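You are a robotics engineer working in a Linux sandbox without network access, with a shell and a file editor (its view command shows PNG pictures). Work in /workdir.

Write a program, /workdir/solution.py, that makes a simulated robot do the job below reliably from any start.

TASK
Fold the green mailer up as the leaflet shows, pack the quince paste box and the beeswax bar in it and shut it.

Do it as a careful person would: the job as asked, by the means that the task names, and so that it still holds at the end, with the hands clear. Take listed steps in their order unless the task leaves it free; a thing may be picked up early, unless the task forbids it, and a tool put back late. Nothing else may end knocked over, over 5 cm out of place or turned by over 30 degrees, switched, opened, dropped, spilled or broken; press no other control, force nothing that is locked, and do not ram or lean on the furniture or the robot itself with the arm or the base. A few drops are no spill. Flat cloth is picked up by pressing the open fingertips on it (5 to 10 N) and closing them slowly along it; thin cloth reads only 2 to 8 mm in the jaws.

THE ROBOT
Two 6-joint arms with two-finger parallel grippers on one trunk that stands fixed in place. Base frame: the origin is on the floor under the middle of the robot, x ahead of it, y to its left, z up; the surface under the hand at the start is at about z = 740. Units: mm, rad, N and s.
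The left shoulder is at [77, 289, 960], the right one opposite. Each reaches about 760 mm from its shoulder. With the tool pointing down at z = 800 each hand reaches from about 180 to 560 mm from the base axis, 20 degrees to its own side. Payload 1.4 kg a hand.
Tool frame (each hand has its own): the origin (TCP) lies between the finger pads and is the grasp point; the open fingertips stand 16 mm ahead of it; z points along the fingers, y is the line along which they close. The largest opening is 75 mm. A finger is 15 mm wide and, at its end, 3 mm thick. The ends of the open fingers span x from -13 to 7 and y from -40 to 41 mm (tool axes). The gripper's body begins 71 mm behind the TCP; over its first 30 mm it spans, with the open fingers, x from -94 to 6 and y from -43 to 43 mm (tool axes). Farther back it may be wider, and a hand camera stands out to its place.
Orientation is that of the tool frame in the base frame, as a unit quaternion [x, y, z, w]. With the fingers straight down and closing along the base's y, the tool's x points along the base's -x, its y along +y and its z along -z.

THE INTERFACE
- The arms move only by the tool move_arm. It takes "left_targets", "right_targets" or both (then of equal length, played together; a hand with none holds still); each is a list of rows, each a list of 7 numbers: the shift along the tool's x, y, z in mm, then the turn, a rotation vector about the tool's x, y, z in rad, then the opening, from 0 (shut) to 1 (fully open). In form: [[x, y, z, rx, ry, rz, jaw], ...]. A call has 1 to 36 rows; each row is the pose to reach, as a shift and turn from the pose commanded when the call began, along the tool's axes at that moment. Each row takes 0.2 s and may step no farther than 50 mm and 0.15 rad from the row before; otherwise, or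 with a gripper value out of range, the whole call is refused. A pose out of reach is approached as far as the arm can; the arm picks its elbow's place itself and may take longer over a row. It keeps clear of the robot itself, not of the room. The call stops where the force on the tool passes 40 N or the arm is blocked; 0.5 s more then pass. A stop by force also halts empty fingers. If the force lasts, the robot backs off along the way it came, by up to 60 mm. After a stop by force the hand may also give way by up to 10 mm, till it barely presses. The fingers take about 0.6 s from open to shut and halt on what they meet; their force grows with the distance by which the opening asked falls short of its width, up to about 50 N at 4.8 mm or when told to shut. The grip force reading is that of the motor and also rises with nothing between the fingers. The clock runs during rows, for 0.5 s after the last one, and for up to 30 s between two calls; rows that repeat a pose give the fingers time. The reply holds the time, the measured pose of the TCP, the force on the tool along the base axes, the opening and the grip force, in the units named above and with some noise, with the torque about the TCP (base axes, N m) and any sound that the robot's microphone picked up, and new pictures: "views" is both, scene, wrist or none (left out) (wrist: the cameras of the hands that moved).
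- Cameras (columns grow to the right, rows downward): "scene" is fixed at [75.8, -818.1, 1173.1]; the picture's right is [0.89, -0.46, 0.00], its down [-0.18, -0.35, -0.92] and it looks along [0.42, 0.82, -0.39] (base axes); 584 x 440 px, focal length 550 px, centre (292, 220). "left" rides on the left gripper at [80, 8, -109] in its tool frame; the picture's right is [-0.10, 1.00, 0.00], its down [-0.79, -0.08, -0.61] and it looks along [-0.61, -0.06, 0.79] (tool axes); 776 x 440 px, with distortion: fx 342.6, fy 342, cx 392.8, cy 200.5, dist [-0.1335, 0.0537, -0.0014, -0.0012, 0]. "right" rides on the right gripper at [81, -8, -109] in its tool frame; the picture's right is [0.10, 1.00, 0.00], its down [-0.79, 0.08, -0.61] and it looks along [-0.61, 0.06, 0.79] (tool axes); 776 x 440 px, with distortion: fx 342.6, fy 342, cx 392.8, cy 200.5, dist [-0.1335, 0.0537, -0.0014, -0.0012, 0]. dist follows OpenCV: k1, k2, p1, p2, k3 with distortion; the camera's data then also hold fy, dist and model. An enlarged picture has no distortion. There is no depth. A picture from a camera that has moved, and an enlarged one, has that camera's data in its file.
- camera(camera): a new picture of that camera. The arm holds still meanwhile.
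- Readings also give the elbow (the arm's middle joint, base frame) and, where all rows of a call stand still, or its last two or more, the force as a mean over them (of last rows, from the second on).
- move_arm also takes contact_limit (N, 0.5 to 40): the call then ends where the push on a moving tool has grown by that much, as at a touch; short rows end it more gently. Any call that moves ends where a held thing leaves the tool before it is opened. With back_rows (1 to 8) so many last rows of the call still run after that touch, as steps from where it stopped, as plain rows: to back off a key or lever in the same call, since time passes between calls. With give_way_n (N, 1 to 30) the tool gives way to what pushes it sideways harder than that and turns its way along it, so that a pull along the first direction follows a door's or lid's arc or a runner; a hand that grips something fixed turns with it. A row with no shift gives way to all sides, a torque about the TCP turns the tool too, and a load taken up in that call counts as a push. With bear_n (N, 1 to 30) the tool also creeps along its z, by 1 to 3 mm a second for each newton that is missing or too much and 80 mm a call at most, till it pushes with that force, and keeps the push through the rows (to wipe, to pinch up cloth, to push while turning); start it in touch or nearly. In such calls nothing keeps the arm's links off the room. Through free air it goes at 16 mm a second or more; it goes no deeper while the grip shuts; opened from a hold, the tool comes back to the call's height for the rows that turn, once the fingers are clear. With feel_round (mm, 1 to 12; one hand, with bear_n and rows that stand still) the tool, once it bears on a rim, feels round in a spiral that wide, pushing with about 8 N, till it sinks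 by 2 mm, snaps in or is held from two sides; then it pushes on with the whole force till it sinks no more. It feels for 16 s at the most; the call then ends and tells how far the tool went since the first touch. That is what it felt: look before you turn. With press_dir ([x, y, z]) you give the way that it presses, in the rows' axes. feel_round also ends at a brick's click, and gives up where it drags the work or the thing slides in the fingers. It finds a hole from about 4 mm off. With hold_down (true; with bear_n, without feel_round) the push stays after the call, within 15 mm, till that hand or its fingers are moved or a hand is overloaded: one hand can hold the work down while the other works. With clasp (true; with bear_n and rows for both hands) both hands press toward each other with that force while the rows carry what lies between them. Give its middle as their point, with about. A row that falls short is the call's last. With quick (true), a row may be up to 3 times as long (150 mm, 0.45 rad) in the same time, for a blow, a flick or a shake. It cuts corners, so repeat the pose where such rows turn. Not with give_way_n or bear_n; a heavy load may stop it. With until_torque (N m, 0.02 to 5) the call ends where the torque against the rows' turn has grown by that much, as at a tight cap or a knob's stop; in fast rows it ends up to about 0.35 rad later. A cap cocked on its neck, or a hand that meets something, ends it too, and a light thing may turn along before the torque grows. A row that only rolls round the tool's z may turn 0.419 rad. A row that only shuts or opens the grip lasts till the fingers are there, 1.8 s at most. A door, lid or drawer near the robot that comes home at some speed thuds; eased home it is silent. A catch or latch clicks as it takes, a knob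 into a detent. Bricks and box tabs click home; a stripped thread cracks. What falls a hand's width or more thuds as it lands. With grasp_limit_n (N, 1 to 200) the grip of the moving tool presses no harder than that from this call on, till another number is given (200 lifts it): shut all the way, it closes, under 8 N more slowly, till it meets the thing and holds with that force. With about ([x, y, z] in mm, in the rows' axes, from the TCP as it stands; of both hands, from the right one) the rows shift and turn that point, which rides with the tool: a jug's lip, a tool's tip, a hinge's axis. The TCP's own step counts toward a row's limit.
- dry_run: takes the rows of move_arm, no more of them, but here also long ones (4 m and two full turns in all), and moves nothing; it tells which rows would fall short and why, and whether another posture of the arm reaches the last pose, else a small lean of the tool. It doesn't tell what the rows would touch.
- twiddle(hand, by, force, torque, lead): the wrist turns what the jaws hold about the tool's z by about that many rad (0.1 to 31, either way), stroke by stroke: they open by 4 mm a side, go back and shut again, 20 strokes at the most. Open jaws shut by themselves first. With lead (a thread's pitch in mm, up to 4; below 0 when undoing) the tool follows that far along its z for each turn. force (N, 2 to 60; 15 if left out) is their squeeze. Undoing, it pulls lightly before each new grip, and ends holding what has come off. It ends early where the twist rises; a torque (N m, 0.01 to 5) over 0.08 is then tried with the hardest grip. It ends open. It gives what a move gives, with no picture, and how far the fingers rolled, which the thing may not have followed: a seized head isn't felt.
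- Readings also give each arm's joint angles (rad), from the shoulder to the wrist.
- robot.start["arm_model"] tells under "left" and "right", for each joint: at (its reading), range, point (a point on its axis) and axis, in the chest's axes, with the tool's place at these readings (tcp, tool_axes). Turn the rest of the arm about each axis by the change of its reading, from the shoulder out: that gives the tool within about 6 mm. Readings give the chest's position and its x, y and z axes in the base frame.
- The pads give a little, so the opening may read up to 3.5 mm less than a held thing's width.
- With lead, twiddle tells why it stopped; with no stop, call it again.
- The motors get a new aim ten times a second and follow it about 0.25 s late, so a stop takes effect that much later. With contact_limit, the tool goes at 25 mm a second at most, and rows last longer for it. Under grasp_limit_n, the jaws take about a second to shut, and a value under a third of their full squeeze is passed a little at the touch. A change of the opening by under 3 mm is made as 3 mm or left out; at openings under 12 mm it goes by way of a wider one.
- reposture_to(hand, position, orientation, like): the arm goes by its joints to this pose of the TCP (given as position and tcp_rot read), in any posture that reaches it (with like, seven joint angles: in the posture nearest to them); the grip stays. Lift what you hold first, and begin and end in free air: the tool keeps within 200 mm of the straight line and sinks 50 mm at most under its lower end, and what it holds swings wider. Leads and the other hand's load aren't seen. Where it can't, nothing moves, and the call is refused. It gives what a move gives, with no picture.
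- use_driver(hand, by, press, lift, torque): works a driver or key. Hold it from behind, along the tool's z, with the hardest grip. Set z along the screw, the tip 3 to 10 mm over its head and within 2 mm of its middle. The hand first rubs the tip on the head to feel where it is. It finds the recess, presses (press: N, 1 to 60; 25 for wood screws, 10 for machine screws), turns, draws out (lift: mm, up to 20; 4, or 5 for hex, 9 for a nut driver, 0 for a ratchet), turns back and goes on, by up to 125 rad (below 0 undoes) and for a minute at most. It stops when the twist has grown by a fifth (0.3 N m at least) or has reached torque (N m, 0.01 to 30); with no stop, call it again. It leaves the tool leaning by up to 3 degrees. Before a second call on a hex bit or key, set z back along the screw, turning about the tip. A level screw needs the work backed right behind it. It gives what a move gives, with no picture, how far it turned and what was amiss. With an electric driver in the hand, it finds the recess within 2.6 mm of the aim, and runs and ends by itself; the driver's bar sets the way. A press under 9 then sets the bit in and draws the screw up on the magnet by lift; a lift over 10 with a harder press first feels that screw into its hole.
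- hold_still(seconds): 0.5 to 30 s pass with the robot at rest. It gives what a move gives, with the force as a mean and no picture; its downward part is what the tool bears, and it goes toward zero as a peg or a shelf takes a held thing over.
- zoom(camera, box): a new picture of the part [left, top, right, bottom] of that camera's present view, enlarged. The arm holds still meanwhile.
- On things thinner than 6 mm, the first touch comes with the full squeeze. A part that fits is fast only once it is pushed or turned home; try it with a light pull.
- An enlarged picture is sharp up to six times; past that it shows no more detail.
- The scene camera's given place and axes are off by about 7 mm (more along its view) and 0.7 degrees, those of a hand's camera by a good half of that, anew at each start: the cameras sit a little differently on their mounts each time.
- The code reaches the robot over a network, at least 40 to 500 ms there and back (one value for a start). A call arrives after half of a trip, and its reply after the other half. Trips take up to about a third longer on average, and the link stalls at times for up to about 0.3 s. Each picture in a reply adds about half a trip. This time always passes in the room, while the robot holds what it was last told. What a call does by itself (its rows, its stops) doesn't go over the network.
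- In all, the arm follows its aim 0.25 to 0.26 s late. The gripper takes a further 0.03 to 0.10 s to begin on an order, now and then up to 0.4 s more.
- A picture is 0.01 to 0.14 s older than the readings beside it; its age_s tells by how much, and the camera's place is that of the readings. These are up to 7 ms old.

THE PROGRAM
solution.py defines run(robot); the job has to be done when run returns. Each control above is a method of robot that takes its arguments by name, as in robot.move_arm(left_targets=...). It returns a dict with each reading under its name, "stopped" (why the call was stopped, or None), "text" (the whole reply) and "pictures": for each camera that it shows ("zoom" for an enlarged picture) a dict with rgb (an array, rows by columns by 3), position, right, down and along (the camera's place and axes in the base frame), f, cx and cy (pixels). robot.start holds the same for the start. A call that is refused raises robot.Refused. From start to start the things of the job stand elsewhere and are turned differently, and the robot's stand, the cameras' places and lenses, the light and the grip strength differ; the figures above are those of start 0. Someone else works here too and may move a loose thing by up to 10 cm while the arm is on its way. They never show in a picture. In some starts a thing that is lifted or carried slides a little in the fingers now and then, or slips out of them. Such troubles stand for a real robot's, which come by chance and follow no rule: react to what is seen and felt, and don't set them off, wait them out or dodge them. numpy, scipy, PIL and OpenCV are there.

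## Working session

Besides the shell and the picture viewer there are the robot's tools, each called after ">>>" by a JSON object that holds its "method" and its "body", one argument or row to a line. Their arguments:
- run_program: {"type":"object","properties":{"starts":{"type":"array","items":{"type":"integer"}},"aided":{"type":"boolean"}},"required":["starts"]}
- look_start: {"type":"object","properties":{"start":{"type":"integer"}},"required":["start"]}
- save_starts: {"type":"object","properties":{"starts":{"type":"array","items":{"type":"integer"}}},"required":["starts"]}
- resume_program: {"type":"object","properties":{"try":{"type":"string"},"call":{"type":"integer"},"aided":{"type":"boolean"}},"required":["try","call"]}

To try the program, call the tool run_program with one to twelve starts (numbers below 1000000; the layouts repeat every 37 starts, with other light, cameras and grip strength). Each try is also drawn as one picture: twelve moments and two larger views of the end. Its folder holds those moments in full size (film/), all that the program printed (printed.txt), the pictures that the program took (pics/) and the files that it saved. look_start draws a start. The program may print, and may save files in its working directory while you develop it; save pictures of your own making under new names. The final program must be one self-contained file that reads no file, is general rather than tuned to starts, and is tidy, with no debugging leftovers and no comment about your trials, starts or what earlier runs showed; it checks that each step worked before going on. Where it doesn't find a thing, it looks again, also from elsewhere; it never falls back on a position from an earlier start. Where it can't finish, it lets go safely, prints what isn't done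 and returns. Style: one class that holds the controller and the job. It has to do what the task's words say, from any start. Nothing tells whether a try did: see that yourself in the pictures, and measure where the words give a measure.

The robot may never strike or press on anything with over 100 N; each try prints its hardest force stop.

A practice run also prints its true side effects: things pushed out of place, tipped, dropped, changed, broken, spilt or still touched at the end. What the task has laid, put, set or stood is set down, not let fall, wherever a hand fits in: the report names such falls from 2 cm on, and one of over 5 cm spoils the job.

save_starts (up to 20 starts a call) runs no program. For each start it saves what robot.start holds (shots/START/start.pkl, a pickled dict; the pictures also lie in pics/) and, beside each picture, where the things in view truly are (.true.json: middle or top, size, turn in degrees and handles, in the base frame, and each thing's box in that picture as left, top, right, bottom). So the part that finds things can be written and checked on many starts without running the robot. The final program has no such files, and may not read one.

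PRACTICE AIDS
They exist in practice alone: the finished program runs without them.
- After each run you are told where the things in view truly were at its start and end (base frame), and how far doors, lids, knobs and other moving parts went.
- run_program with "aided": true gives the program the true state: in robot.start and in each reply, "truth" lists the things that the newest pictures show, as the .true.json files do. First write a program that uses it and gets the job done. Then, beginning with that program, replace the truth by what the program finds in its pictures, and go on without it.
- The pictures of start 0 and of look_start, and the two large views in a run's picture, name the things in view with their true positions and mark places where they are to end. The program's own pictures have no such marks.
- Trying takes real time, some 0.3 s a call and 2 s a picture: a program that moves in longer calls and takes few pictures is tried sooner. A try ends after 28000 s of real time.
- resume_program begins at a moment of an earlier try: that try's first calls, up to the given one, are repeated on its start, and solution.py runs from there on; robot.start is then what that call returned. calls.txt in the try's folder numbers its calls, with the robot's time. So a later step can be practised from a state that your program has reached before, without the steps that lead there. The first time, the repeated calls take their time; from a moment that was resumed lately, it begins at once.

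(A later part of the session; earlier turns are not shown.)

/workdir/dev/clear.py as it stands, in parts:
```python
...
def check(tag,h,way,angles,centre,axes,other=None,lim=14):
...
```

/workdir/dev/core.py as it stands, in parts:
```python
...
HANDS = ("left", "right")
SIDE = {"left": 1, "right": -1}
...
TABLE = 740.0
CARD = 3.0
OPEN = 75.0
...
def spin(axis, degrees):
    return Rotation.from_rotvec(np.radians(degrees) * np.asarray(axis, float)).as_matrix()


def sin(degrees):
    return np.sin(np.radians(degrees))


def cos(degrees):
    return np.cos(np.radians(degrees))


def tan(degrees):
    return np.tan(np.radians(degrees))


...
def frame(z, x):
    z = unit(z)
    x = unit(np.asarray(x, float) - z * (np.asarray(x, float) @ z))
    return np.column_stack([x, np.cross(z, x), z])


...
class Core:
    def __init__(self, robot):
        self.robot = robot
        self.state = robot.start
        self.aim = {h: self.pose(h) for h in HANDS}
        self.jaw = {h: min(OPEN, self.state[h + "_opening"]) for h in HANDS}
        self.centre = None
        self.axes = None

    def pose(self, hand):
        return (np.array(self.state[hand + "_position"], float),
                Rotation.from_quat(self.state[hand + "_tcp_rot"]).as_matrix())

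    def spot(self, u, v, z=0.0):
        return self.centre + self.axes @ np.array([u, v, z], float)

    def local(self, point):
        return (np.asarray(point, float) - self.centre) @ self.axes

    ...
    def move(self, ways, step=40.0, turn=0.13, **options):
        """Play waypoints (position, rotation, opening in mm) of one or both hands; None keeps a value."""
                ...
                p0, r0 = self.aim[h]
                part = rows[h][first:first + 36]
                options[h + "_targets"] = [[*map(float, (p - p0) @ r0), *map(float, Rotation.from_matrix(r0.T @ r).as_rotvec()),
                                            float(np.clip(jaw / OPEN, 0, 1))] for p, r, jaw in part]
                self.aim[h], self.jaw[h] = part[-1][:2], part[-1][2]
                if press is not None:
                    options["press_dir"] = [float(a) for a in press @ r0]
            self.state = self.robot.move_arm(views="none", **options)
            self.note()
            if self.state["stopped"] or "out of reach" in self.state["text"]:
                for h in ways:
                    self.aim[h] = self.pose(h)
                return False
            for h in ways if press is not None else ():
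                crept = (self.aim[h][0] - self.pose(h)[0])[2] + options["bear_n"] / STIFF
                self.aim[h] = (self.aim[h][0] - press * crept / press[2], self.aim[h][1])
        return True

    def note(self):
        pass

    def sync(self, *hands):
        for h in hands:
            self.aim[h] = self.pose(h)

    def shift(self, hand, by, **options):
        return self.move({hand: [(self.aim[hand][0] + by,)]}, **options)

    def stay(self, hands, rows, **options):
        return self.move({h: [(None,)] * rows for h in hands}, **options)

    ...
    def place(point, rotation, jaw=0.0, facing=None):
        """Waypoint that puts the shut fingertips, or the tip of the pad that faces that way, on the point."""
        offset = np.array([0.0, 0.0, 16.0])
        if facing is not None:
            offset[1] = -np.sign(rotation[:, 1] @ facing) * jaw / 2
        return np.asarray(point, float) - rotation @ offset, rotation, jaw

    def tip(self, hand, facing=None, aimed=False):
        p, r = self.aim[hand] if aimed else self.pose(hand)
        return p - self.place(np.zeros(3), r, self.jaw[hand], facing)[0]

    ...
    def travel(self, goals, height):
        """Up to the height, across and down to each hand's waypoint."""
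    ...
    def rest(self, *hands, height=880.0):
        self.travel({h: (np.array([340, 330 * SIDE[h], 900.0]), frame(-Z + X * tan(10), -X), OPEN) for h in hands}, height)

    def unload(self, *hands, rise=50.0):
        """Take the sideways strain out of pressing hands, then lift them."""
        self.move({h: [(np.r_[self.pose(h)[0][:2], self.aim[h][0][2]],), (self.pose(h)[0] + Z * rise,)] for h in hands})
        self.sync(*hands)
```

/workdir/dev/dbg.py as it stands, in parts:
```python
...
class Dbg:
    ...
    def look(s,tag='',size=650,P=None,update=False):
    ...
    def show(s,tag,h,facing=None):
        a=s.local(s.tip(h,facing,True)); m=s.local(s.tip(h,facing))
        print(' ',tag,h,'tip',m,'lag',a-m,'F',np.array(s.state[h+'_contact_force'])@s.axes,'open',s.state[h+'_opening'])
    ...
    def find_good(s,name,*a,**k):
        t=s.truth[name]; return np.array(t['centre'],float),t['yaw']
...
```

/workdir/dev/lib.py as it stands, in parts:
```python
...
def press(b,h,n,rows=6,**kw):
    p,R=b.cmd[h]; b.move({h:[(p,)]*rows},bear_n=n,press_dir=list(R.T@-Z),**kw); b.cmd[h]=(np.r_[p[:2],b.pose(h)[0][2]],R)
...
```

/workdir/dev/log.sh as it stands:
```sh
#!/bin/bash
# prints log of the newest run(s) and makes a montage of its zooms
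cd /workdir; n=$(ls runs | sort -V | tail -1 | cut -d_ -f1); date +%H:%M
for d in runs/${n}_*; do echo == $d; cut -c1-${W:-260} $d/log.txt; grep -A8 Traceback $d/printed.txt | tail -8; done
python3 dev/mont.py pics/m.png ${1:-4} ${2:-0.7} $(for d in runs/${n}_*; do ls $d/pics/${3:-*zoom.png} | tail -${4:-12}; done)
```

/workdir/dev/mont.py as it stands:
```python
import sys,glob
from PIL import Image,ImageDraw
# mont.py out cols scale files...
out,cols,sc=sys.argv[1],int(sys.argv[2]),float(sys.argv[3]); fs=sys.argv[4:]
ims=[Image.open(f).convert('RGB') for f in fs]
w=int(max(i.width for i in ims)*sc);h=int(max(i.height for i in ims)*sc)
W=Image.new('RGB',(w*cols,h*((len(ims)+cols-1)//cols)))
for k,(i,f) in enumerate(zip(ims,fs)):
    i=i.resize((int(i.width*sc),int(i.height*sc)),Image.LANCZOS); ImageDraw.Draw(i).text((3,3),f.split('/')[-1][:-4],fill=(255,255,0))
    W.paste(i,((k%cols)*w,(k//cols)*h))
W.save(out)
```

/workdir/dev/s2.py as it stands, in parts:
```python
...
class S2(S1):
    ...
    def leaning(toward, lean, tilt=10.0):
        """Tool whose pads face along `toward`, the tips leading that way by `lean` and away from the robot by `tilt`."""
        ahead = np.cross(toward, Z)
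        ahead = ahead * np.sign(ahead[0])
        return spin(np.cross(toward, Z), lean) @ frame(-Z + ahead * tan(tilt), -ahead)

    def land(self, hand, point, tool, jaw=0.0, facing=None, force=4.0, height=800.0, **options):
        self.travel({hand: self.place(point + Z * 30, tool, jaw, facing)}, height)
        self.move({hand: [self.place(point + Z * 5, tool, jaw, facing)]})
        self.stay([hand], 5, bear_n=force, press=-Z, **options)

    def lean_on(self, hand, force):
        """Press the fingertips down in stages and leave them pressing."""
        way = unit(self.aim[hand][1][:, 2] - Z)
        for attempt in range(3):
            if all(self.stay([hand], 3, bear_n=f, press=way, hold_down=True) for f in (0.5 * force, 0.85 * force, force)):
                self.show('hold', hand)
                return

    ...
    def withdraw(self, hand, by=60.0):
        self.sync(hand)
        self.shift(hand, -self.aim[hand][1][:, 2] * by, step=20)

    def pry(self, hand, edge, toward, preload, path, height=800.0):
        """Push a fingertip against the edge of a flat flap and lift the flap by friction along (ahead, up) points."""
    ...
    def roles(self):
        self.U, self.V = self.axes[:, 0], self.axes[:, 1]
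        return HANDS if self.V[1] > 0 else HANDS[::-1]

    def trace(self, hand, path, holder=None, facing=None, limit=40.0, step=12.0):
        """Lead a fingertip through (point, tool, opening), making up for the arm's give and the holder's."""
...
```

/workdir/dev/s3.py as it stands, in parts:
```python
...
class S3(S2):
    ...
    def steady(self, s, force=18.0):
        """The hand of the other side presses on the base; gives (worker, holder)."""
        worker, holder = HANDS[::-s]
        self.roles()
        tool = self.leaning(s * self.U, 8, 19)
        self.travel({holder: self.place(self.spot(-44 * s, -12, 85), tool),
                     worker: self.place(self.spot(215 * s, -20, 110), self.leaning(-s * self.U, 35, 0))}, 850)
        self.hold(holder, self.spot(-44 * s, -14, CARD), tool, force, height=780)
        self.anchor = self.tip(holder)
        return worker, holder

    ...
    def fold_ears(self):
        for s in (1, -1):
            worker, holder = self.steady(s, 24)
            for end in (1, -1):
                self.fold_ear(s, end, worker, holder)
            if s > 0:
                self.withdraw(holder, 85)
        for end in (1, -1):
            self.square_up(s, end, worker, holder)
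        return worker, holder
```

```bash
cd /workdir
python3 - <<'E'
s=open('dev/core.py').read()
s=s.replace("""            self.note()
""","""            self.clicks += self.state["text"].count("click")
            self.note()
""").replace("        self.axes = None\n","        self.axes = None\n        self.clicks = 0\n")
open('dev/core.py','w').write(s)
s=open('dev/s3.py').read()
s=s.replace("self.spot(-44 * s, -12, 85)","self.spot(-52 * s, -12, 85)").replace("self.spot(-44 * s, -14, CARD)","self.spot(-52 * s, -14, CARD)")
s=s.replace("""        for end in (1, -1):
            self.square_up""","""        for end in (-1, 1):
            self.square_up""")
open('dev/s3.py','w').write(s)
E
cat > dev/s4.py <<'E'
from s3 import *
class S4(S3):
    def lift_side(self, s, worker, holder):
        inward = -s * self.U
        self.pry(worker, self.spot(232 * s, -14), inward, 38, [(0, 0), (2, 30), (12, 55), (26, 75)])
        self.look('side rest', 600, update=True)
        self.anchor = self.tip(holder)
        self.land(worker, self.spot(246 * s, -14), self.leaning(inward, 45, 0), force=2.5, height=810)
        self.shift(worker, inward * 36, step=3, bear_n=2, press=-Z)
        self.show('under', worker)
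        self.shift(worker, Z * 12)
        path = [(self.spot(s * (98 + 105 * cos(a)), -14, 1 + 105 * sin(a)), self.leaning(inward, 45, a / 6), 0) for a in (15, 35, 55, 75)]
        path += [(self.spot(s * u, -12, z), self.leaning(inward, lean, 18), 0) for u, z, lean in ((102, 100, 56), (90, 93, 66), (85, 84, 72), (85, 76, 72))]
        self.trace(worker, path, holder, limit=20, step=20)

    def iron(self, hand, forces):
        for force in forces:
            self.stay([hand], 5, bear_n=force, press=-Z, hold_down=True)
            self.show('iron', hand)

    def leave_ridge(self, s, worker):
        self.stay([worker], 8, bear_n=3, press=-Z)
        self.move({worker: [(self.pose(worker)[0] + Z * 60,), self.place(self.spot(180 * s, -10, 135), self.leaning(-s * self.U, 42, 12))]})
        self.sync(worker)

    def crease_rim(self, s, worker, holder):
        """One hand lies across the top of the side wall while the other bends the inner wall down, so that the narrow rim takes the bend."""
        P = self.spot(80 * s, 0, 50)
        self.iron(worker, (10, 22)); self.look('iron', 400, P, update=True)
        self.anchor = self.tip(worker)
        path = [(self.spot(s * (92 - 48 * cos(a) - 2 * sin(a)), -8, 69 - 48 * sin(a) + 2 * cos(a)), self.leaning(s * self.U, 30, 24), 0) for a in (-10, 20, 40, 55)]
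        self.unload(holder, rise=85)
        self.move({holder: [self.place(self.spot(u * s, -8, 112), path[0][1]) for u in (-10, 42)]})
        self.trace(holder, path, worker, limit=15, step=20); self.look('swing', 400, P)
        self.robot.hold_still(seconds=3)
        tool = self.leaning(s * self.U, 8, 19)
        self.move({holder: [self.place(*path[2]), self.place(self.spot(-10 * s, -12, 45), tool), self.place(self.spot(-54 * s, -14, 8), tool)]})
        self.stay([holder], 5, bear_n=4, press=-Z)
        self.lean_on(holder, 18)
        self.leave_ridge(s, worker)
        self.look('sprung', 400, P, update=True)
        self.anchor = self.tip(holder)

    def roll_side(self, s, worker, holder):
        """Gather the side wall between the open fingers, pinch it shut and press its tabs down into the slots."""
        inward = -s * self.U; P = self.spot(80 * s, 0, 50)
        path = [(self.spot(s * u, -10, z), self.leaning(inward, lean, tilt), jaw) for u, z, lean, jaw, tilt in (
            (170, 80, 42, 62, 12), (133, 78, 42, 62, 12), (105, 85, 42, 62, 12), (76, 83, 42, 62, 12), (59, 76, 42, 62, 12),
            (53, 66, 42, 62, 12), (58, 47, 28, 50, 15), (67, 30, 14, 38, 18), (76, 22, 3, 28, 18))]
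        self.move({worker: [self.place(path[0][0] + Z * z, *path[0][1:], inward * -1) for z in (45, 0)]})
        self.trace(worker, path[1:], holder, -inward, limit=16, step=15); self.look('roll', 400, P)
        tool = self.leaning(inward, -7, 18)
        self.move({worker: [self.place(self.spot(93 * s, -10, 20), tool, 22)] + [self.place(self.spot(97 * s, -10, z), tool) for z in (20, 21, 22, 22, 22)]})
        self.show('pinched', worker); self.look('pinched', 400, P)
        self.stay([worker], 4, grasp_limit_n=6)
        self.move({worker: [(self.pose(worker)[0], None, jaw) for jaw in (13, 16, 20, 30, 40)]}, grasp_limit_n=200)
        self.withdraw(worker, 70); self.look('free', 400, P)
        tool = self.leaning(inward, 66, 18)
        self.move({worker: [self.place(self.spot(u * s, -10, z), tool) for u, z in ((100, 100), (85, 78))]})
        self.iron(worker, (5, 12, 20))
        self.leave_ridge(s, worker); self.look('side done', 400, P, update=True)
        self.anchor = self.tip(holder)

    def fold_side(self, s, worker, holder):
        self.lift_side(s, worker, holder)
        self.crease_rim(s, worker, holder)
        before = self.clicks
        for attempt in range(3):
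            self.roll_side(s, worker, holder)
            if self.clicks > before:
                break
        self.withdraw(holder, 85)
E
cat > solution.py <<'E'
import sys
sys.path.insert(0,'/workdir/dev')
from dbg import *
from s4 import *
class J(Dbg,S4): pass
def run(robot):
    j=J(robot); j.look('start',update=True); j.roles(); j.jaw['left']=0; j.jaw['right']=0
    j.withdraw('right',85)
    j.fold_side(1,*j.steady(1,26))
    j.rest('left','right'); j.look('end',500)
E
```

```text
(no output)
```

```bash
cd /workdir; tail -3 runs/052_start0/calls.txt
```

```text
267 352.1 s move_arm
268 353.3 s move_arm
269 353.4 s zoom
```

>>> {"method": "resume_program", "body": {
  "try": "052_start0",
  "call": 268,
  "aided": true
}}

```text
start 0: the program ran to its end; ended at 453 s after 76 calls; force stops 0; side effects: none; picture: runs/053_start0/film.png
truly, at the start (base frame, mm): green mailer middle [433.0, -103.0, 741.0], turned -14.0 degrees; quince paste box middle [486.0, 309.0, 749.0], turned 53.0 degrees; green mailer inside top [434.0, -99.0, 743.0], turned -14.0 degrees; beeswax bar middle [346.0, -350.0, 749.0], turned -18.0 degrees; green mailer left lid wing middle [371.0, 101.0, 741.0], turned to 0.0 degrees (shut 90.0, open 0.0); green mailer left back ear middle [338.0, 14.0, 741.0], turned to 0.0 degrees (shut 90.0, open 0.0); green mailer left front ear middle [293.0, -161.0, 741.0], turned to -0.0 degrees (shut 90.0, open 0.0); green mailer left outer wall middle [306.0, -71.0, 741.0], turned to -0.0 degrees (shut 90.0, open 0.0); green mailer lid middle [478.0, 73.0, 741.0], turned to -0.0 degrees (shut 90.0, open 0.0); green mailer left wall top middle [272.0, -62.0, 741.0], turned to 0.0 degrees (shut 90.0, open 0.0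); green mailer left inner wall middle [237.0, -53.0, 741.0], turned to 0.0 degrees (shut 90.0, open 0.0); green mailer back wall middle [456.0, -14.0, 741.0], turned to -0.0 degrees (shut 90.0, open 0.0); green mailer front wall middle [411.0, -192.0, 741.0], turned to 0.0 degrees (shut 90.0, open 0.0); green mailer tuck flap middle [499.0, 156.0, 741.0], turned to -0.0 degrees (shut 90.0, open 0.0); green mailer right lid wing middle [586.0, 45.0, 741.0], turned to 0.0 degrees (shut 90.0, open 0.0); green mailer right front ear middle [528.0, -221.0, 741.0], turned to -0.0 degrees (shut 90.0, open 0.0)
truly, at the end (base frame, mm): green mailer middle [445.0, 0.0, 741.0], turned -87.0 degrees; quince paste box middle [488.0, 462.0, 749.0], turned 0.0 degrees; green mailer inside top [449.0, 1.0, 743.0], turned -87.0 degrees; beeswax bar middle [491.0, -454.0, 749.0], turned 1.0 degrees; green mailer left wall top middle [440.0, 96.0, 806.0], turned to 92.7 degrees (shut 90.0, open 0.0); green mailer right wall top middle [450.0, -95.0, 806.0], turned to 92.9 degrees (shut 90.0, open 0.0); green mailer left lid wing middle [506.0, 115.0, 864.0], turned to -0.9 degrees (shut 90.0, open 0.0); green mailer right front ear middle [418.0, -96.0, 772.0], turned to 89.5 degrees (shut 90.0, open 0.0); green mailer left front ear middle [407.0, 94.0, 772.0], turned to 89.5 degrees (shut 90.0, open 0.0); green mailer left outer wall middle [440.0, 99.0, 774.0], turned to 89.6 degrees (shut 90.0, open 0.0); green mailer right outer wall middle [450.0, -98.0, 774.0], turned to 89.6 degrees (shut 90.0, open 0.0); green mailer left inner wall middle [440.0, 92.0, 774.0], turned to 86.6 degrees (shut 90.0, open 0.0); green mailer right lid wing middle [518.0, -107.0, 864.0], turned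 to -1.4 degrees (shut 90.0, open 0.0); green mailer right inner wall middle [450.0, -91.0, 774.0], turned to 86.4 degrees (shut 90.0, open 0.0); green mailer left back ear middle [473.0, 97.0, 773.0], turned to 89.5 degrees (shut 90.0, open 0.0); green mailer right back ear middle [483.0, -93.0, 773.0], turned to 89.5 degrees (shut 90.0, open 0.0)
truly, parts that move: green mailer left lid wing turns from 90 (shut) to 0 (open) degrees: 0 at the start, -1 to 0 on the way, -0.9 at the end; green mailer left back ear turns from 90 (shut) to 0 (open) degrees: 0 at the start, 0 to 91.4 on the way, 89.5 at the end; green mailer left front ear turns from 90 (shut) to 0 (open) degrees: -0 at the start, -0 to 91.7 on the way, 89.5 at the end; green mailer left outer wall turns from 90 (shut) to 0 (open) degrees: -0 at the start, -0 to 90.5 on the way, 89.6 at the end; green mailer lid turns from 90 (shut) to 0 (open) degrees: -0 at the start, -7 to -0 on the way, -6.4 at the end; green mailer left wall top turns from 90 (shut) to 0 (open) degrees: 0 at the start, 0 to 94.3 on the way, 92.7 at the end; green mailer left inner wall turns from 90 (shut) to 0 (open) degrees: 0 at the start, 0 to 112.9 on the way, 86.6 at the end; green mailer back wall turns from 90 (shut) to 0 (open) degrees: -0 at the start, -0 to 89.3 on the way, 89.3 at the end
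```

```bash
cd /workdir; dev/log.sh 4 0.7
```

```text
19:16
== runs/053_start0
# start t None box [435.0, 0.0, 741.0] -91.0 0 {'lwt': 93, 'rfe': 85, 'fw': 91, 'rbe': 89, 'lfe': 90, 'liw': 86, 'low': 90, 'lbe': 90, 'bw': 88, 'llw': -1, 'l': -7}
  hold left tip [-52.7 -14.7   0.4] lag [ 1.2  2.  -6.5] F [-5.3 -7.2 26.2] open 0.0
  nipped right tip [227.3 -15.3  -0.3] lag [-33.3   1.3  -4.3] F [11.3  3.6  7.1] open 60.8
  up right tip [171.  -13.8  77.3] lag [-3.  -0.2 -1.9] F [-0.2  2.3 -1.2] open 59.9
# pried t None box [442.0, 2.0, 741.0] -87.0 0 {'lwt': 93, 'rfe': 85, 'fw': 91, 'rbe': 89, 'lfe': 90, 'liw': 86, 'low': 90, 'lbe': 90, 'bw': 89, 'llw': -1, 'l': -7, 'riw': 12}
# side rest t None box [442.0, 2.0, 741.0] -87.0 0 {'lwt': 93, 'rfe': 85, 'fw': 91, 'rbe': 89, 'lfe': 90, 'liw': 86, 'low': 90, 'lbe': 90, 'bw': 89, 'llw': -1, 'l': -7, 'riw': 12}
  under right tip [221.7 -13.7  -0.1] lag [-11.6   2.2  -0.2] F [17.8  1.3  9.9] open 0.0
    at [189, -12, 33] err [-10, 1, 5] lag [-4, 1, 4] F [3, 4, -3] holder [-51, -15, 0] [-5, -6, 26]
    at [184, -13, 62] err [0, 1, 1] lag [-4, 0, 4] F [2, 4, -3] holder [-51, -15, 0] [-7, -5, 27]
    at [157, -14, 89] err [-1, -1, 2] lag [-2, 1, 2] F [2, 2, -1] holder [-51, -15, 0] [-5, -5, 25]
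    at [123, -15, 105] err [-2, -1, 2] lag [-1, 2, 0] F [1, 4, -2] holder [-51, -15, 0] [-3, -4, 26]
    at [103, -10, 101] err [1, 1, 1] lag [-2, 1, -1] F [2, 2, 0] holder [-51, -15, 0] [-4, -4, 25]
    at [87, -11, 95] err [-3, 1, 2] lag [1, 0, -3] F [2, 0, 4] holder [-51, -15, 0] [-4, -5, 25]
    at [84, -12, 91] err [-1, -1, 7] lag [3, 1, -10] F [1, 0, 7] holder [-51, -15, 0] [-6, -6, 27]
    at [85, -13, 81] err [0, -1, 5] lag [3, 2, -16] F [0, 0, 8] holder [-51, -15, 0] [-6, -5, 28]
  iron right tip [ 84.3 -13.4  73.9] lag [ 3.8  2.5 -3.4] F [ 0.5 -0.3 11.1] open 0.0
  iron right tip [ 81.8 -14.4  69.9] lag [ 6.4  3.5 -7.2] F [-0.6  0.5 19.9] open 0.0
# iron t None box [443.0, 2.0, 741.0] -87.0 0 {'lwt': 93, 'rfe': 90, 'fw': 91, 'rbe': 90, 'lfe': 90, 'liw': 86, 'low': 90, 'row': 90, 'lbe': 90, 'bw': 89, 'llw': -1, 'rwt': 91, 'l': -7, 'riw': 16}
    at [42, -8, 80] err [-2, 1, 0] lag [0, 0, -2] F [0, 0, 1] holder [81, -16, 70] [1, -1, 22]
    at [45, -10, 55] err [0, -1, 0] lag [0, 2, -3] F [1, 0, 1] holder [81, -17, 70] [3, 0, 23]
    at [53, -11, 39] err [0, -2, -1] lag [1, 3, -2] F [-4, -3, 3] holder [81, -17, 70] [2, 0, 22]
    at [61, -10, 30] err [-1, 0, -1] lag [2, 4, -2] F [-4, -4, 3] holder [81, -17, 70] [2, 0, 22]
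# swing t None box [443.0, 2.0, 741.0] -87.0 0 {'lwt': 93, 'rfe': 90, 'fw': 91, 'rbe': 90, 'lfe': 90, 'liw': 86, 'low': 90, 'row': 90, 'lbe': 90, 'bw': 89, 'llw': -1, 'rwt': 99, 'l': -5, 'riw': 42}
  hold left tip [-53.8 -14.2   1. ] lag [ 0.2  1.1 -4.4] F [-4.  -6.4 17.8] open 0.0
# sprung t None box [443.0, 2.0, 741.0] -87.0 0 {'lwt': 93, 'rfe': 87, 'fw': 91, 'rbe': 89, 'lfe': 90, 'liw': 86, 'low': 90, 'row': 52, 'lbe': 90, 'bw': 89, 'llw': -1, 'rwt': 58, 'l': -5, 'riw': 22}
    at [134, -7, 78] err [1, 3, 0] lag [-4, -3, -2] F [0, 0, 1] holder [-53, -14, 1] [-3, -3, 18]
    at [105, -12, 83] err [0, -2, -2] lag [-4, -1, -1] F [1, 4, -1] holder [-53, -14, 1] [-4, -5, 18]
    at [76, -12, 84] err [0, -2, 1] lag [-4, 0, -2] F [1, 0, 1] holder [-53, -14, 1] [-4, -3, 18]
    at [59, -10, 76] err [-1, 0, 0] lag [-4, 1, -2] F [1, -2, 2] holder [-53, -14, 1] [-3, -5, 18]
    at [52, -9, 66] err [-1, 1, 0] lag [-3, 0, -2] F [2, -4, 2] holder [-53, -15, 1] [-5, -5, 20]
    at [56, -7, 47] err [-2, 3, 0] lag [-1, -3, -2] F [0, 0, 1] holder [-53, -14, 1] [-4, -4, 19]
    at [64, -8, 32] err [-4, 2, 2] lag [2, -6, -4] F [0, 0, 2] holder [-53, -14, 1] [-3, -4, 19]
    at [71, -8, 23] err [-5, 2, 1] lag [8, -8, -5] F [-1, -3, 4] holder [-53, -14, 1] [-3, -4, 18]
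# roll t None box [443.0, 2.0, 741.0] -87.0 0 {'lwt': 93, 'rfe': 90, 'fw': 91, 'rbe': 90, 'lfe': 90, 'liw': 87, 'low': 90, 'row': 89, 'lbe': 90, 'bw': 89, 'llw': -1, 'rwt': 98, 'l': -5, 'rlw': -2, 'riw': 63}
  pinched right tip [89.8 -8.5 24. ] lag [ 7.2 -1.5 -2. ] F [ 3.5 -2.5  5.8] open 10.3
# pinched t None box [445.0, 1.0, 742.0] -87.0 1 {'lwt': 93, 'rfe': 90, 'fw': 91, 'rbe': 90, 'lfe': 90, 'liw': 87, 'low': 90, 'row': 90, 'lbe': 90, 'bw': 89, 'llw': -1, 'rwt': 69, 'l': -5, 'rlw': -2, 'riw': 111}
# free t None box [445.0, 0.0, 741.0] -87.0 0 {'lwt': 93, 'rfe': 90, 'fw': 91, 'rbe': 90, 'lfe': 90, 'liw': 87, 'low': 90, 'row': 90, 'lbe': 90, 'bw': 89, 'llw': -1, 'rwt': 79, 'l': -5, 'rlw': -2, 'riw': 100}
  !! 441.2 ['heard: click, click']
  iron right tip [ 84.8 -12.3  73.2] lag [ 0.2  2.3 -1.5] F [1.4 0.  5.3] open 0.0
  iron right tip [ 83.5 -12.5  71.1] lag [ 1.5  2.5 -3.7] F [ 6.1 -2.8 11.5] open 0.0
  iron right tip [ 82.4 -13.4  69.3] lag [ 2.6  3.4 -6.5] F [10.6 -4.  18.6] open 0.0
# side done t None box [445.0, 0.0, 741.0] -87.0 0 {'lwt': 93, 'rfe': 90, 'fw': 91, 'rbe': 90, 'lfe': 90, 'liw': 87, 'low': 90, 'row': 90, 'lbe': 90, 'bw': 89, 'llw': -1, 'rwt': 93, 'l': -5, 'rlw': -1, 'riw': 86}
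# end t None box [445.0, 0.0, 741.0] -87.0 0 {'lwt': 93, 'rfe': 90, 'fw': 91, 'rbe': 90, 'lfe': 90, 'liw': 87, 'low': 90, 'row': 90, 'lbe': 90, 'bw': 89, 'llw': -1, 'rwt': 93, 'l': -5, 'rlw': -1, 'riw': 86}
```

```bash
cd /workdir
tail -2 runs/053_start0/calls.txt
cat > dev/s5.py <<'E'
from s4 import *
class S5(S4):
    def pack(self, name, s):
        hand = HANDS[s > 0]
        point, yaw = self.find_good(name)
        along = spin(Z, yaw)[:, 0]
        along *= np.sign(along[0])
        grip = np.r_[point[:2], TABLE + 7] - along * 6
        tool = frame(-Z + along * tan(27), -along)
        self.travel({hand: self.place(grip + Z * 45, tool, OPEN)}, 850)
        self.trace(hand, [(grip + Z * z, tool, OPEN) for z in (30, 0)], step=20)
        self.move({hand: [(None, None, 0)]}, grasp_limit_n=20)
        print('  grip', self.state[hand + '_opening'], self.tip(hand))
        self.roles()
        over = self.leaning(self.U, 0, 27)
        self.move({hand: [self.place(grip + Z * 15, tool), self.place(self.spot(175 * s, -8, 22), over)]}, step=30)
        self.trace(hand, [(self.spot(u * s, v, z), over, 0) for u, v, z in ((160, -8, 90), (30, -5, 90), (30, -2, 55), (30, -1, 17))], step=25)
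        self.stay([hand], 5, bear_n=3, press=-Z); self.show('set', hand)
        self.move({hand: [(self.pose(hand)[0], None, GOODS[name][1] + 14)]}, grasp_limit_n=200)
        self.shift(hand, Z * 35 - self.V * 8)
        self.sync(hand)
        self.look('packed', 400, update=True); print(self.local(self.truth[name]['centre']), self.truth[name]['yaw'])
        return hand

    def on_lid(self, lid, u, along, inside=0.0):
        """Point by its distance along the lid from the hinge and its distance off the lid's inner face."""
        return self.spot(u, 59 - along * sin(lid) - inside * cos(lid), 66.5 + along * cos(lid) - inside * sin(lid))

    def wing_tool(self, s, lid, pitch=35.0):
        up = self.on_lid(lid, 0, 1) - self.on_lid(lid, 0, 0)
        return frame(-s * self.U * cos(pitch) - up * sin(pitch), up)

    def wing_path(self, s):
        path = []
        for a in (-30, 10, 40, 70, 100, 125, 145):
            inside = 38 * sin(a) - 4 * cos(a)
            path.append((self.on_lid(2, s * (87 + 38 * cos(a) + 2 * sin(a)), 72, inside), self.wing_tool(s, 2), 48 if a < 120 else inside + 12))
        return path

    def clamp(self, s, lid):
        return self.on_lid(lid, 56 * s, 74, 1.5), self.wing_tool(s, lid), 0

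    def fold_wing(self, s, holder):
        worker = HANDS[s > 0]
        self.anchor = self.tip(holder)
        path = self.wing_path(s)
        self.travel({worker: self.place(self.on_lid(2, 200 * s, 85, -25), path[0][1], 48, self.V)}, 900)
        self.trace(worker, path[:4], holder, self.V, limit=20, step=20); self.look('wing', 500)
        self.trace(worker, path[4:], holder, self.V, limit=20, step=20); self.look('wing', 500)
        self.move({worker: [self.place(*self.clamp(s, 0))] * 4}); self.show('clamped', worker); self.look('clamped', 500, update=True)
        return worker

    def tuck_point(self, lid, tuck, reach, u):
        tilt = np.interp(lid + tuck, (60, 150), (15, 40))
        face = self.on_lid(lid, u, 114.5 + reach * cos(tuck) + 3 * sin(tuck), reach * sin(tuck) - 3 * cos(tuck))
        tool = self.leaning(self.U, 0, tilt)
        return face + tool[:, 0] * 7 * np.clip((lid + tuck - 90) / 30, -1, 1), tool, 0
E
cat > dev/d_lid.py <<'E'
from clear import *
from s5 import S5
for cx in (410,445):
  c=np.array([cx,0,740.]); ax=spin(Z,-90)
  j=S5.__new__(S5); j.centre=c; j.axes=ax; j.roles()
  base={k:90 for k in ('front','back','front ear','back ear','outer','rim','inner')}
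  for v,z in ((-5,90),(-2,55),(-1,10)): check(f'pack{z}','right',j.place(j.spot(30,v,z),j.leaning(j.U,0,27),60),{**base,'lid':-3},c,ax)
  hold=('right',j.place(j.spot(30,-10,22),j.leaning(-j.U,8,19)))
  check('hold',*hold,{**base,'lid':2},c,ax)
  s=-1
  for p,a in zip(j.wing_path(s),(0,10,40,70,100,125,145)): check(f'w{a}','left',j.place(*p,j.V),{**base,'lid':2,('wing',s):a},c,ax,hold,lim=10)
  for l in (0,25,50,68): check(f'c{l}','right',j.place(*j.clamp(1,l)[:2],6),{**base,'lid':l,('wing',1):176,('wing',-1):98},c,ax,('left',j.place(*j.clamp(-1,0))) if l==0 else None,lim=10)
  for l,t,r in ((50,-10,40),(50,20,40),(50,50,40),(50,80,40),(50,112,38),(60,112,32),(68,106,26)):
    check(f't{l},{t}','left',j.place(*j.tuck_point(l,t,r,-35)),{**base,'lid':l,('wing',1):176,('wing',-1):98,'tuck':max(t,0)},c,ax,('right',j.place(*j.clamp(1,l))),lim=10)
E
cd dev; python3 d_lid.py
```

```text
343 452.4 s move_arm
344 452.5 s zoom
pack90 slack 0.71 low 152 maxx 456 
pack55 slack 0.74 low 117 maxx 459 
pack10 slack 0.75 low 72 maxx 460 f1-base 5; f1-lid 12; f2-wing+ 12; f2-rim+ 10; f2-inner+ 9
hold slack 0.79 low 94 maxx 465 f1-lid 2@[21, 55, 123]; j5-tuck 1@[32, 53, 237]
w0 slack 0.46 low 120 maxx 597 
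w10 slack 0.49 low 119 maxx 571 f1-wing- 1@[-127, 49, 149]
w40 slack 0.45 low 118 maxx 553 f1-wing- 1@[-113, 35, 143]
w70 slack 0.39 low 118 maxx 542 f1-wing- 1@[-101, 18, 145]
w100 slack 0.30 low 118 maxx 539 f2-lid 10; f1-wing- 2@[-78, 15, 143]
w125 slack 0.24 low 118 maxx 543 f1-wing- 2@[-63, 20, 143]
w145 slack 0.20 low 118 maxx 548 f1-wing- 2@[-53, 31, 143]
c0 slack 0.20 low 122 maxx 557 f1-lid 2@[84, 60, 136]; f1-wing+ 2@[86, 60, 160]
c25 slack 0.21 low 96 maxx 492 f1-lid 2@[84, 31, 130]; f1-wing+ 2@[86, 21, 152]
c50 slack 0.28 low 64 maxx 456 f1-lid 2@[84, 7, 112]; f1-wing+ 2@[86, -12, 128]
c68 slack -0.01 low 41 maxx 443 f1-lid 2@[84, -4, 94]; f1-wing+ 2@[86, -27, 103]
t50,-10 slack 0.50 low 255 maxx 442 f1-tuck 10
t50,20 slack 0.62 low 238 maxx 417 f2-tuck 2@[-32, -67, 156]
t50,50 slack 0.73 low 199 maxx 392 f1-tuck 1@[-35, -77, 132]
t50,80 slack 0.30 low 155 maxx 380 f1-tuck 3@[-35, -61, 117]
t50,112 slack 0.13 low 128 maxx 387 f1-tuck 3@[-35, -43, 105]
t60,112 slack 0.09 low 116 maxx 383 f1-tuck 3@[-35, -48, 92]
t68,106 slack 0.03 low 107 maxx 378 f1-front 10; f2-lid 9; f1-tuck 3@[-35, -53, 84]
pack90 slack 0.97 low 152 maxx 491 
pack55 slack 1.08 low 117 maxx 494 
pack10 slack 1.10 low 72 maxx 495 f1-base 5; f1-lid 12; f2-wing+ 12; f2-rim+ 10; f2-inner+ 9
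hold slack 1.14 low 94 maxx 502 f1-lid 2@[21, 55, 123]; j5-tuck 2@[21, 55, 214]
w0 slack 0.47 low 120 maxx 632 
w10 slack 0.49 low 119 maxx 606 f1-wing- 1@[-127, 49, 149]
w40 slack 0.46 low 118 maxx 588 f1-wing- 1@[-113, 35, 143]
w70 slack 0.39 low 118 maxx 577 f1-wing- 1@[-101, 18, 145]
w100 slack 0.32 low 118 maxx 574 f2-lid 10; f1-wing- 2@[-78, 15, 143]
w125 slack 0.26 low 118 maxx 578 f1-wing- 2@[-63, 20, 143]
w145 slack 0.22 low 118 maxx 583 f1-wing- 2@[-53, 31, 143]
c0 slack 0.22 low 122 maxx 592 f1-lid 2@[84, 60, 136]; f1-wing+ 2@[86, 60, 160]
c25 slack 0.24 low 96 maxx 528 f1-lid 2@[84, 31, 130]; f1-wing+ 2@[86, 21, 152]
c50 slack 0.30 low 64 maxx 491 f1-lid 2@[84, 7, 112]; f1-wing+ 2@[86, -12, 128]
c68 slack 0.13 low 41 maxx 478 f1-lid 2@[84, -4, 94]; f1-wing+ 2@[86, -27, 103]
t50,-10 slack 0.45 low 255 maxx 479 f1-tuck 10
t50,20 slack 0.59 low 238 maxx 453 f2-tuck 2@[-32, -67, 156]
t50,50 slack 0.73 low 199 maxx 427 f1-tuck 1@[-35, -77, 132]
t50,80 slack 0.35 low 155 maxx 415 f1-tuck 3@[-35, -61, 117]
t50,112 slack 0.48 low 128 maxx 422 f1-tuck 3@[-35, -43, 105]
t60,112 slack 0.44 low 116 maxx 418 f1-tuck 3@[-35, -48, 92]
t68,106 slack 0.38 low 107 maxx 413 f1-front 10; f2-lid 9; f1-tuck 3@[-35, -53, 84]
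```

```bash
cd /workdir; cat >> dev/s5.py <<'E'

    def fold_wings(self):
        self.roles()
        self.hold("right", self.spot(30, -16, 21), self.leaning(-self.U, 6, 22), 15, height=800)
        self.fold_wing(-1, "right")
        self.stay(["left"], 5, bear_n=8, press=-Z, hold_down=True)
        self.withdraw("right", 100)
        self.fold_wing(1, "left")
        self.release_wing(-1, 0)

    def release_wing(self, s, lid):
        hand = HANDS[s > 0]
        self.move({hand: [(self.pose(hand)[0], None, 20)] * 2})
        self.trace(hand, [(self.on_lid(lid, u * s, 80, inside), self.wing_tool(s, lid), jaw) for u, inside, jaw in ((62, 24, 34), (85, 36, 46), (135, 36, 46))], None, self.V, limit=10, step=20)
        self.sync(hand)
        self.look('wing rest', 500, update=True)

    def shut(self):
        self.move({"left": [self.place(self.spot(-190, -60, 230), self.leaning(self.U, 0, 15))]})
        self.trace("right", [self.clamp(1, lid) for lid in (10, 25, 38, 50)], limit=15, step=20)
        self.look('half', 500, update=True)
        path = [self.tuck_point(50, tuck, 40, -35) for tuck in (-20, 15, 45, 75, 95, 112)]
        self.move({"left": [self.place(path[0][0] + Z * 25, path[0][1])]})
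        self.anchor = self.tip("right")
        self.trace("left", path[:4], "right", limit=18, step=20); self.look('tuck', 500)
        self.trace("left", path[4:], "right", limit=18, step=20); self.look('tuck', 500)
        for lid, tuck, reach in ((57, 112, 35), (63, 112, 30), (69, 108, 25)):
            ways = {}
            for hand, (point, tool, jaw) in (("right", self.clamp(1, lid)), ("left", self.tuck_point(lid, tuck, reach, -35))):
                ways[hand] = [self.place(point + self.tip(hand, aimed=True) - self.tip(hand), tool, jaw)]
            self.move(ways, step=8); self.show('l', 'left'); self.show('r', 'right'); self.look('closing', 400)
E
cat > solution.py <<'E'
import sys
sys.path.insert(0,'/workdir/dev')
from dbg import *
from s5 import *
class J(Dbg,S5): pass
def run(robot):
    j=J(robot); j.look('start',update=True,size=1300); j.roles()
    j.pack('quince paste box',-1); j.rest('left')
    j.pack('beeswax bar',1)
    j.fold_wings()
    j.shut()
E
```

```text
(no output)
```

>>> {"method": "resume_program", "body": {
  "try": "053_start0",
  "call": 343,
  "aided": true
}}

```text
start 0: the program ran to its end; ended at 554 s after 87 calls; force stops 0; side effects: farm box lid is still touched; farm box flap is still touched; farm box right dust is still touched; picture: runs/054_start0/film.png
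truly, at the start (base frame, mm): green mailer middle [433.0, -103.0, 741.0], turned -14.0 degrees; quince paste box middle [486.0, 309.0, 749.0], turned 53.0 degrees; green mailer inside top [434.0, -99.0, 743.0], turned -14.0 degrees; beeswax bar middle [346.0, -350.0, 749.0], turned -18.0 degrees; green mailer left lid wing middle [371.0, 101.0, 741.0], turned to 0.0 degrees (shut 90.0, open 0.0); green mailer left back ear middle [338.0, 14.0, 741.0], turned to 0.0 degrees (shut 90.0, open 0.0); green mailer left front ear middle [293.0, -161.0, 741.0], turned to -0.0 degrees (shut 90.0, open 0.0); green mailer left outer wall middle [306.0, -71.0, 741.0], turned to -0.0 degrees (shut 90.0, open 0.0); green mailer lid middle [478.0, 73.0, 741.0], turned to -0.0 degrees (shut 90.0, open 0.0); green mailer left wall top middle [272.0, -62.0, 741.0], turned to 0.0 degrees (shut 90.0, open 0.0); green mailer left inner wall middle [237.0, -53.0, 741.0], turned to 0.0 degrees (shut 90.0, open 0.0); green mailer back wall middle [456.0, -14.0, 741.0], turned to -0.0 degrees (shut 90.0, open 0.0); green mailer front wall middle [411.0, -192.0, 741.0], turned to 0.0 degrees (shut 90.0, open 0.0); green mailer tuck flap middle [499.0, 156.0, 741.0], turned to -0.0 degrees (shut 90.0, open 0.0); green mailer right lid wing middle [586.0, 45.0, 741.0], turned to 0.0 degrees (shut 90.0, open 0.0); green mailer right front ear middle [528.0, -221.0, 741.0], turned to -0.0 degrees (shut 90.0, open 0.0)
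truly, at the end (base frame, mm): green mailer middle [438.0, -1.0, 741.0], turned -94.0 degrees; beeswax bar middle [418.0, -44.0, 752.0], turned -6.0 degrees; green mailer right lid wing middle [437.0, -64.0, 824.0], turned to 172.0 degrees (shut 90.0, open 0.0); green mailer tuck flap middle [373.0, 3.0, 824.0], turned to 77.1 degrees (shut 90.0, open 0.0); green mailer right wall top middle [432.0, -96.0, 806.0], turned to 92.6 degrees (shut 90.0, open 0.0); green mailer right inner wall middle [432.0, -92.0, 774.0], turned to 86.8 degrees (shut 90.0, open 0.0); green mailer right outer wall middle [432.0, -100.0, 774.0], turned to 89.6 degrees (shut 90.0, open 0.0); green mailer right front ear middle [400.0, -94.0, 772.0], turned to 89.5 degrees (shut 90.0, open 0.0); green mailer front wall middle [379.0, 2.0, 774.0], turned to 90.4 degrees (shut 90.0, open 0.0); green mailer lid middle [442.0, -2.0, 827.0], turned to 67.5 degrees (shut 90.0, open 0.0); green mailer right back ear middle [464.0, -98.0, 772.0], turned to 89.5 degrees (shut 90.0, open 0.0); green mailer left front ear middle [412.0, 96.0, 772.0], turned to 89.5 degrees (shut 90.0, open 0.0); green mailer left wall top middle [444.0, 94.0, 806.0], turned to 92.3 degrees (shut 90.0, open 0.0); green mailer back wall middle [496.0, -5.0, 774.0], turned to 91.2 degrees (shut 90.0, open 0.0); green mailer left lid wing middle [451.0, 109.0, 833.0], turned to -13.6 degrees (shut 90.0, open 0.0); green mailer left outer wall middle [444.0, 97.0, 774.0], turned to 89.6 degrees (shut 90.0, open 0.0)
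truly, parts that move: green mailer left lid wing turns from 90 (shut) to 0 (open) degrees: 0 at the start, -13.6 to 1.7 on the way, -13.6 at the end; green mailer left back ear turns from 90 (shut) to 0 (open) degrees: 0 at the start, 0 to 89.5 on the way, 89.5 at the end; green mailer left front ear turns from 90 (shut) to 0 (open) degrees: -0 at the start, -0 to 89.5 on the way, 89.5 at the end; green mailer left outer wall turns from 90 (shut) to 0 (open) degrees: -0 at the start, -0 to 89.6 on the way, 89.6 at the end; green mailer lid turns from 90 (shut) to 0 (open) degrees: -0 at the start, -10.8 to 67.5 on the way, 67.5 at the end; green mailer left wall top turns from 90 (shut) to 0 (open) degrees: 0 at the start, 0 to 92.9 on the way, 92.3 at the end; green mailer left inner wall turns from 90 (shut) to 0 (open) degrees: 0 at the start, 0 to 87.1 on the way, 87 at the end; green mailer back wall turns from 90 (shut) to 0 (open) degrees: -0 at the start, -0 to 91.2 on the way, 91.2 at the end
```

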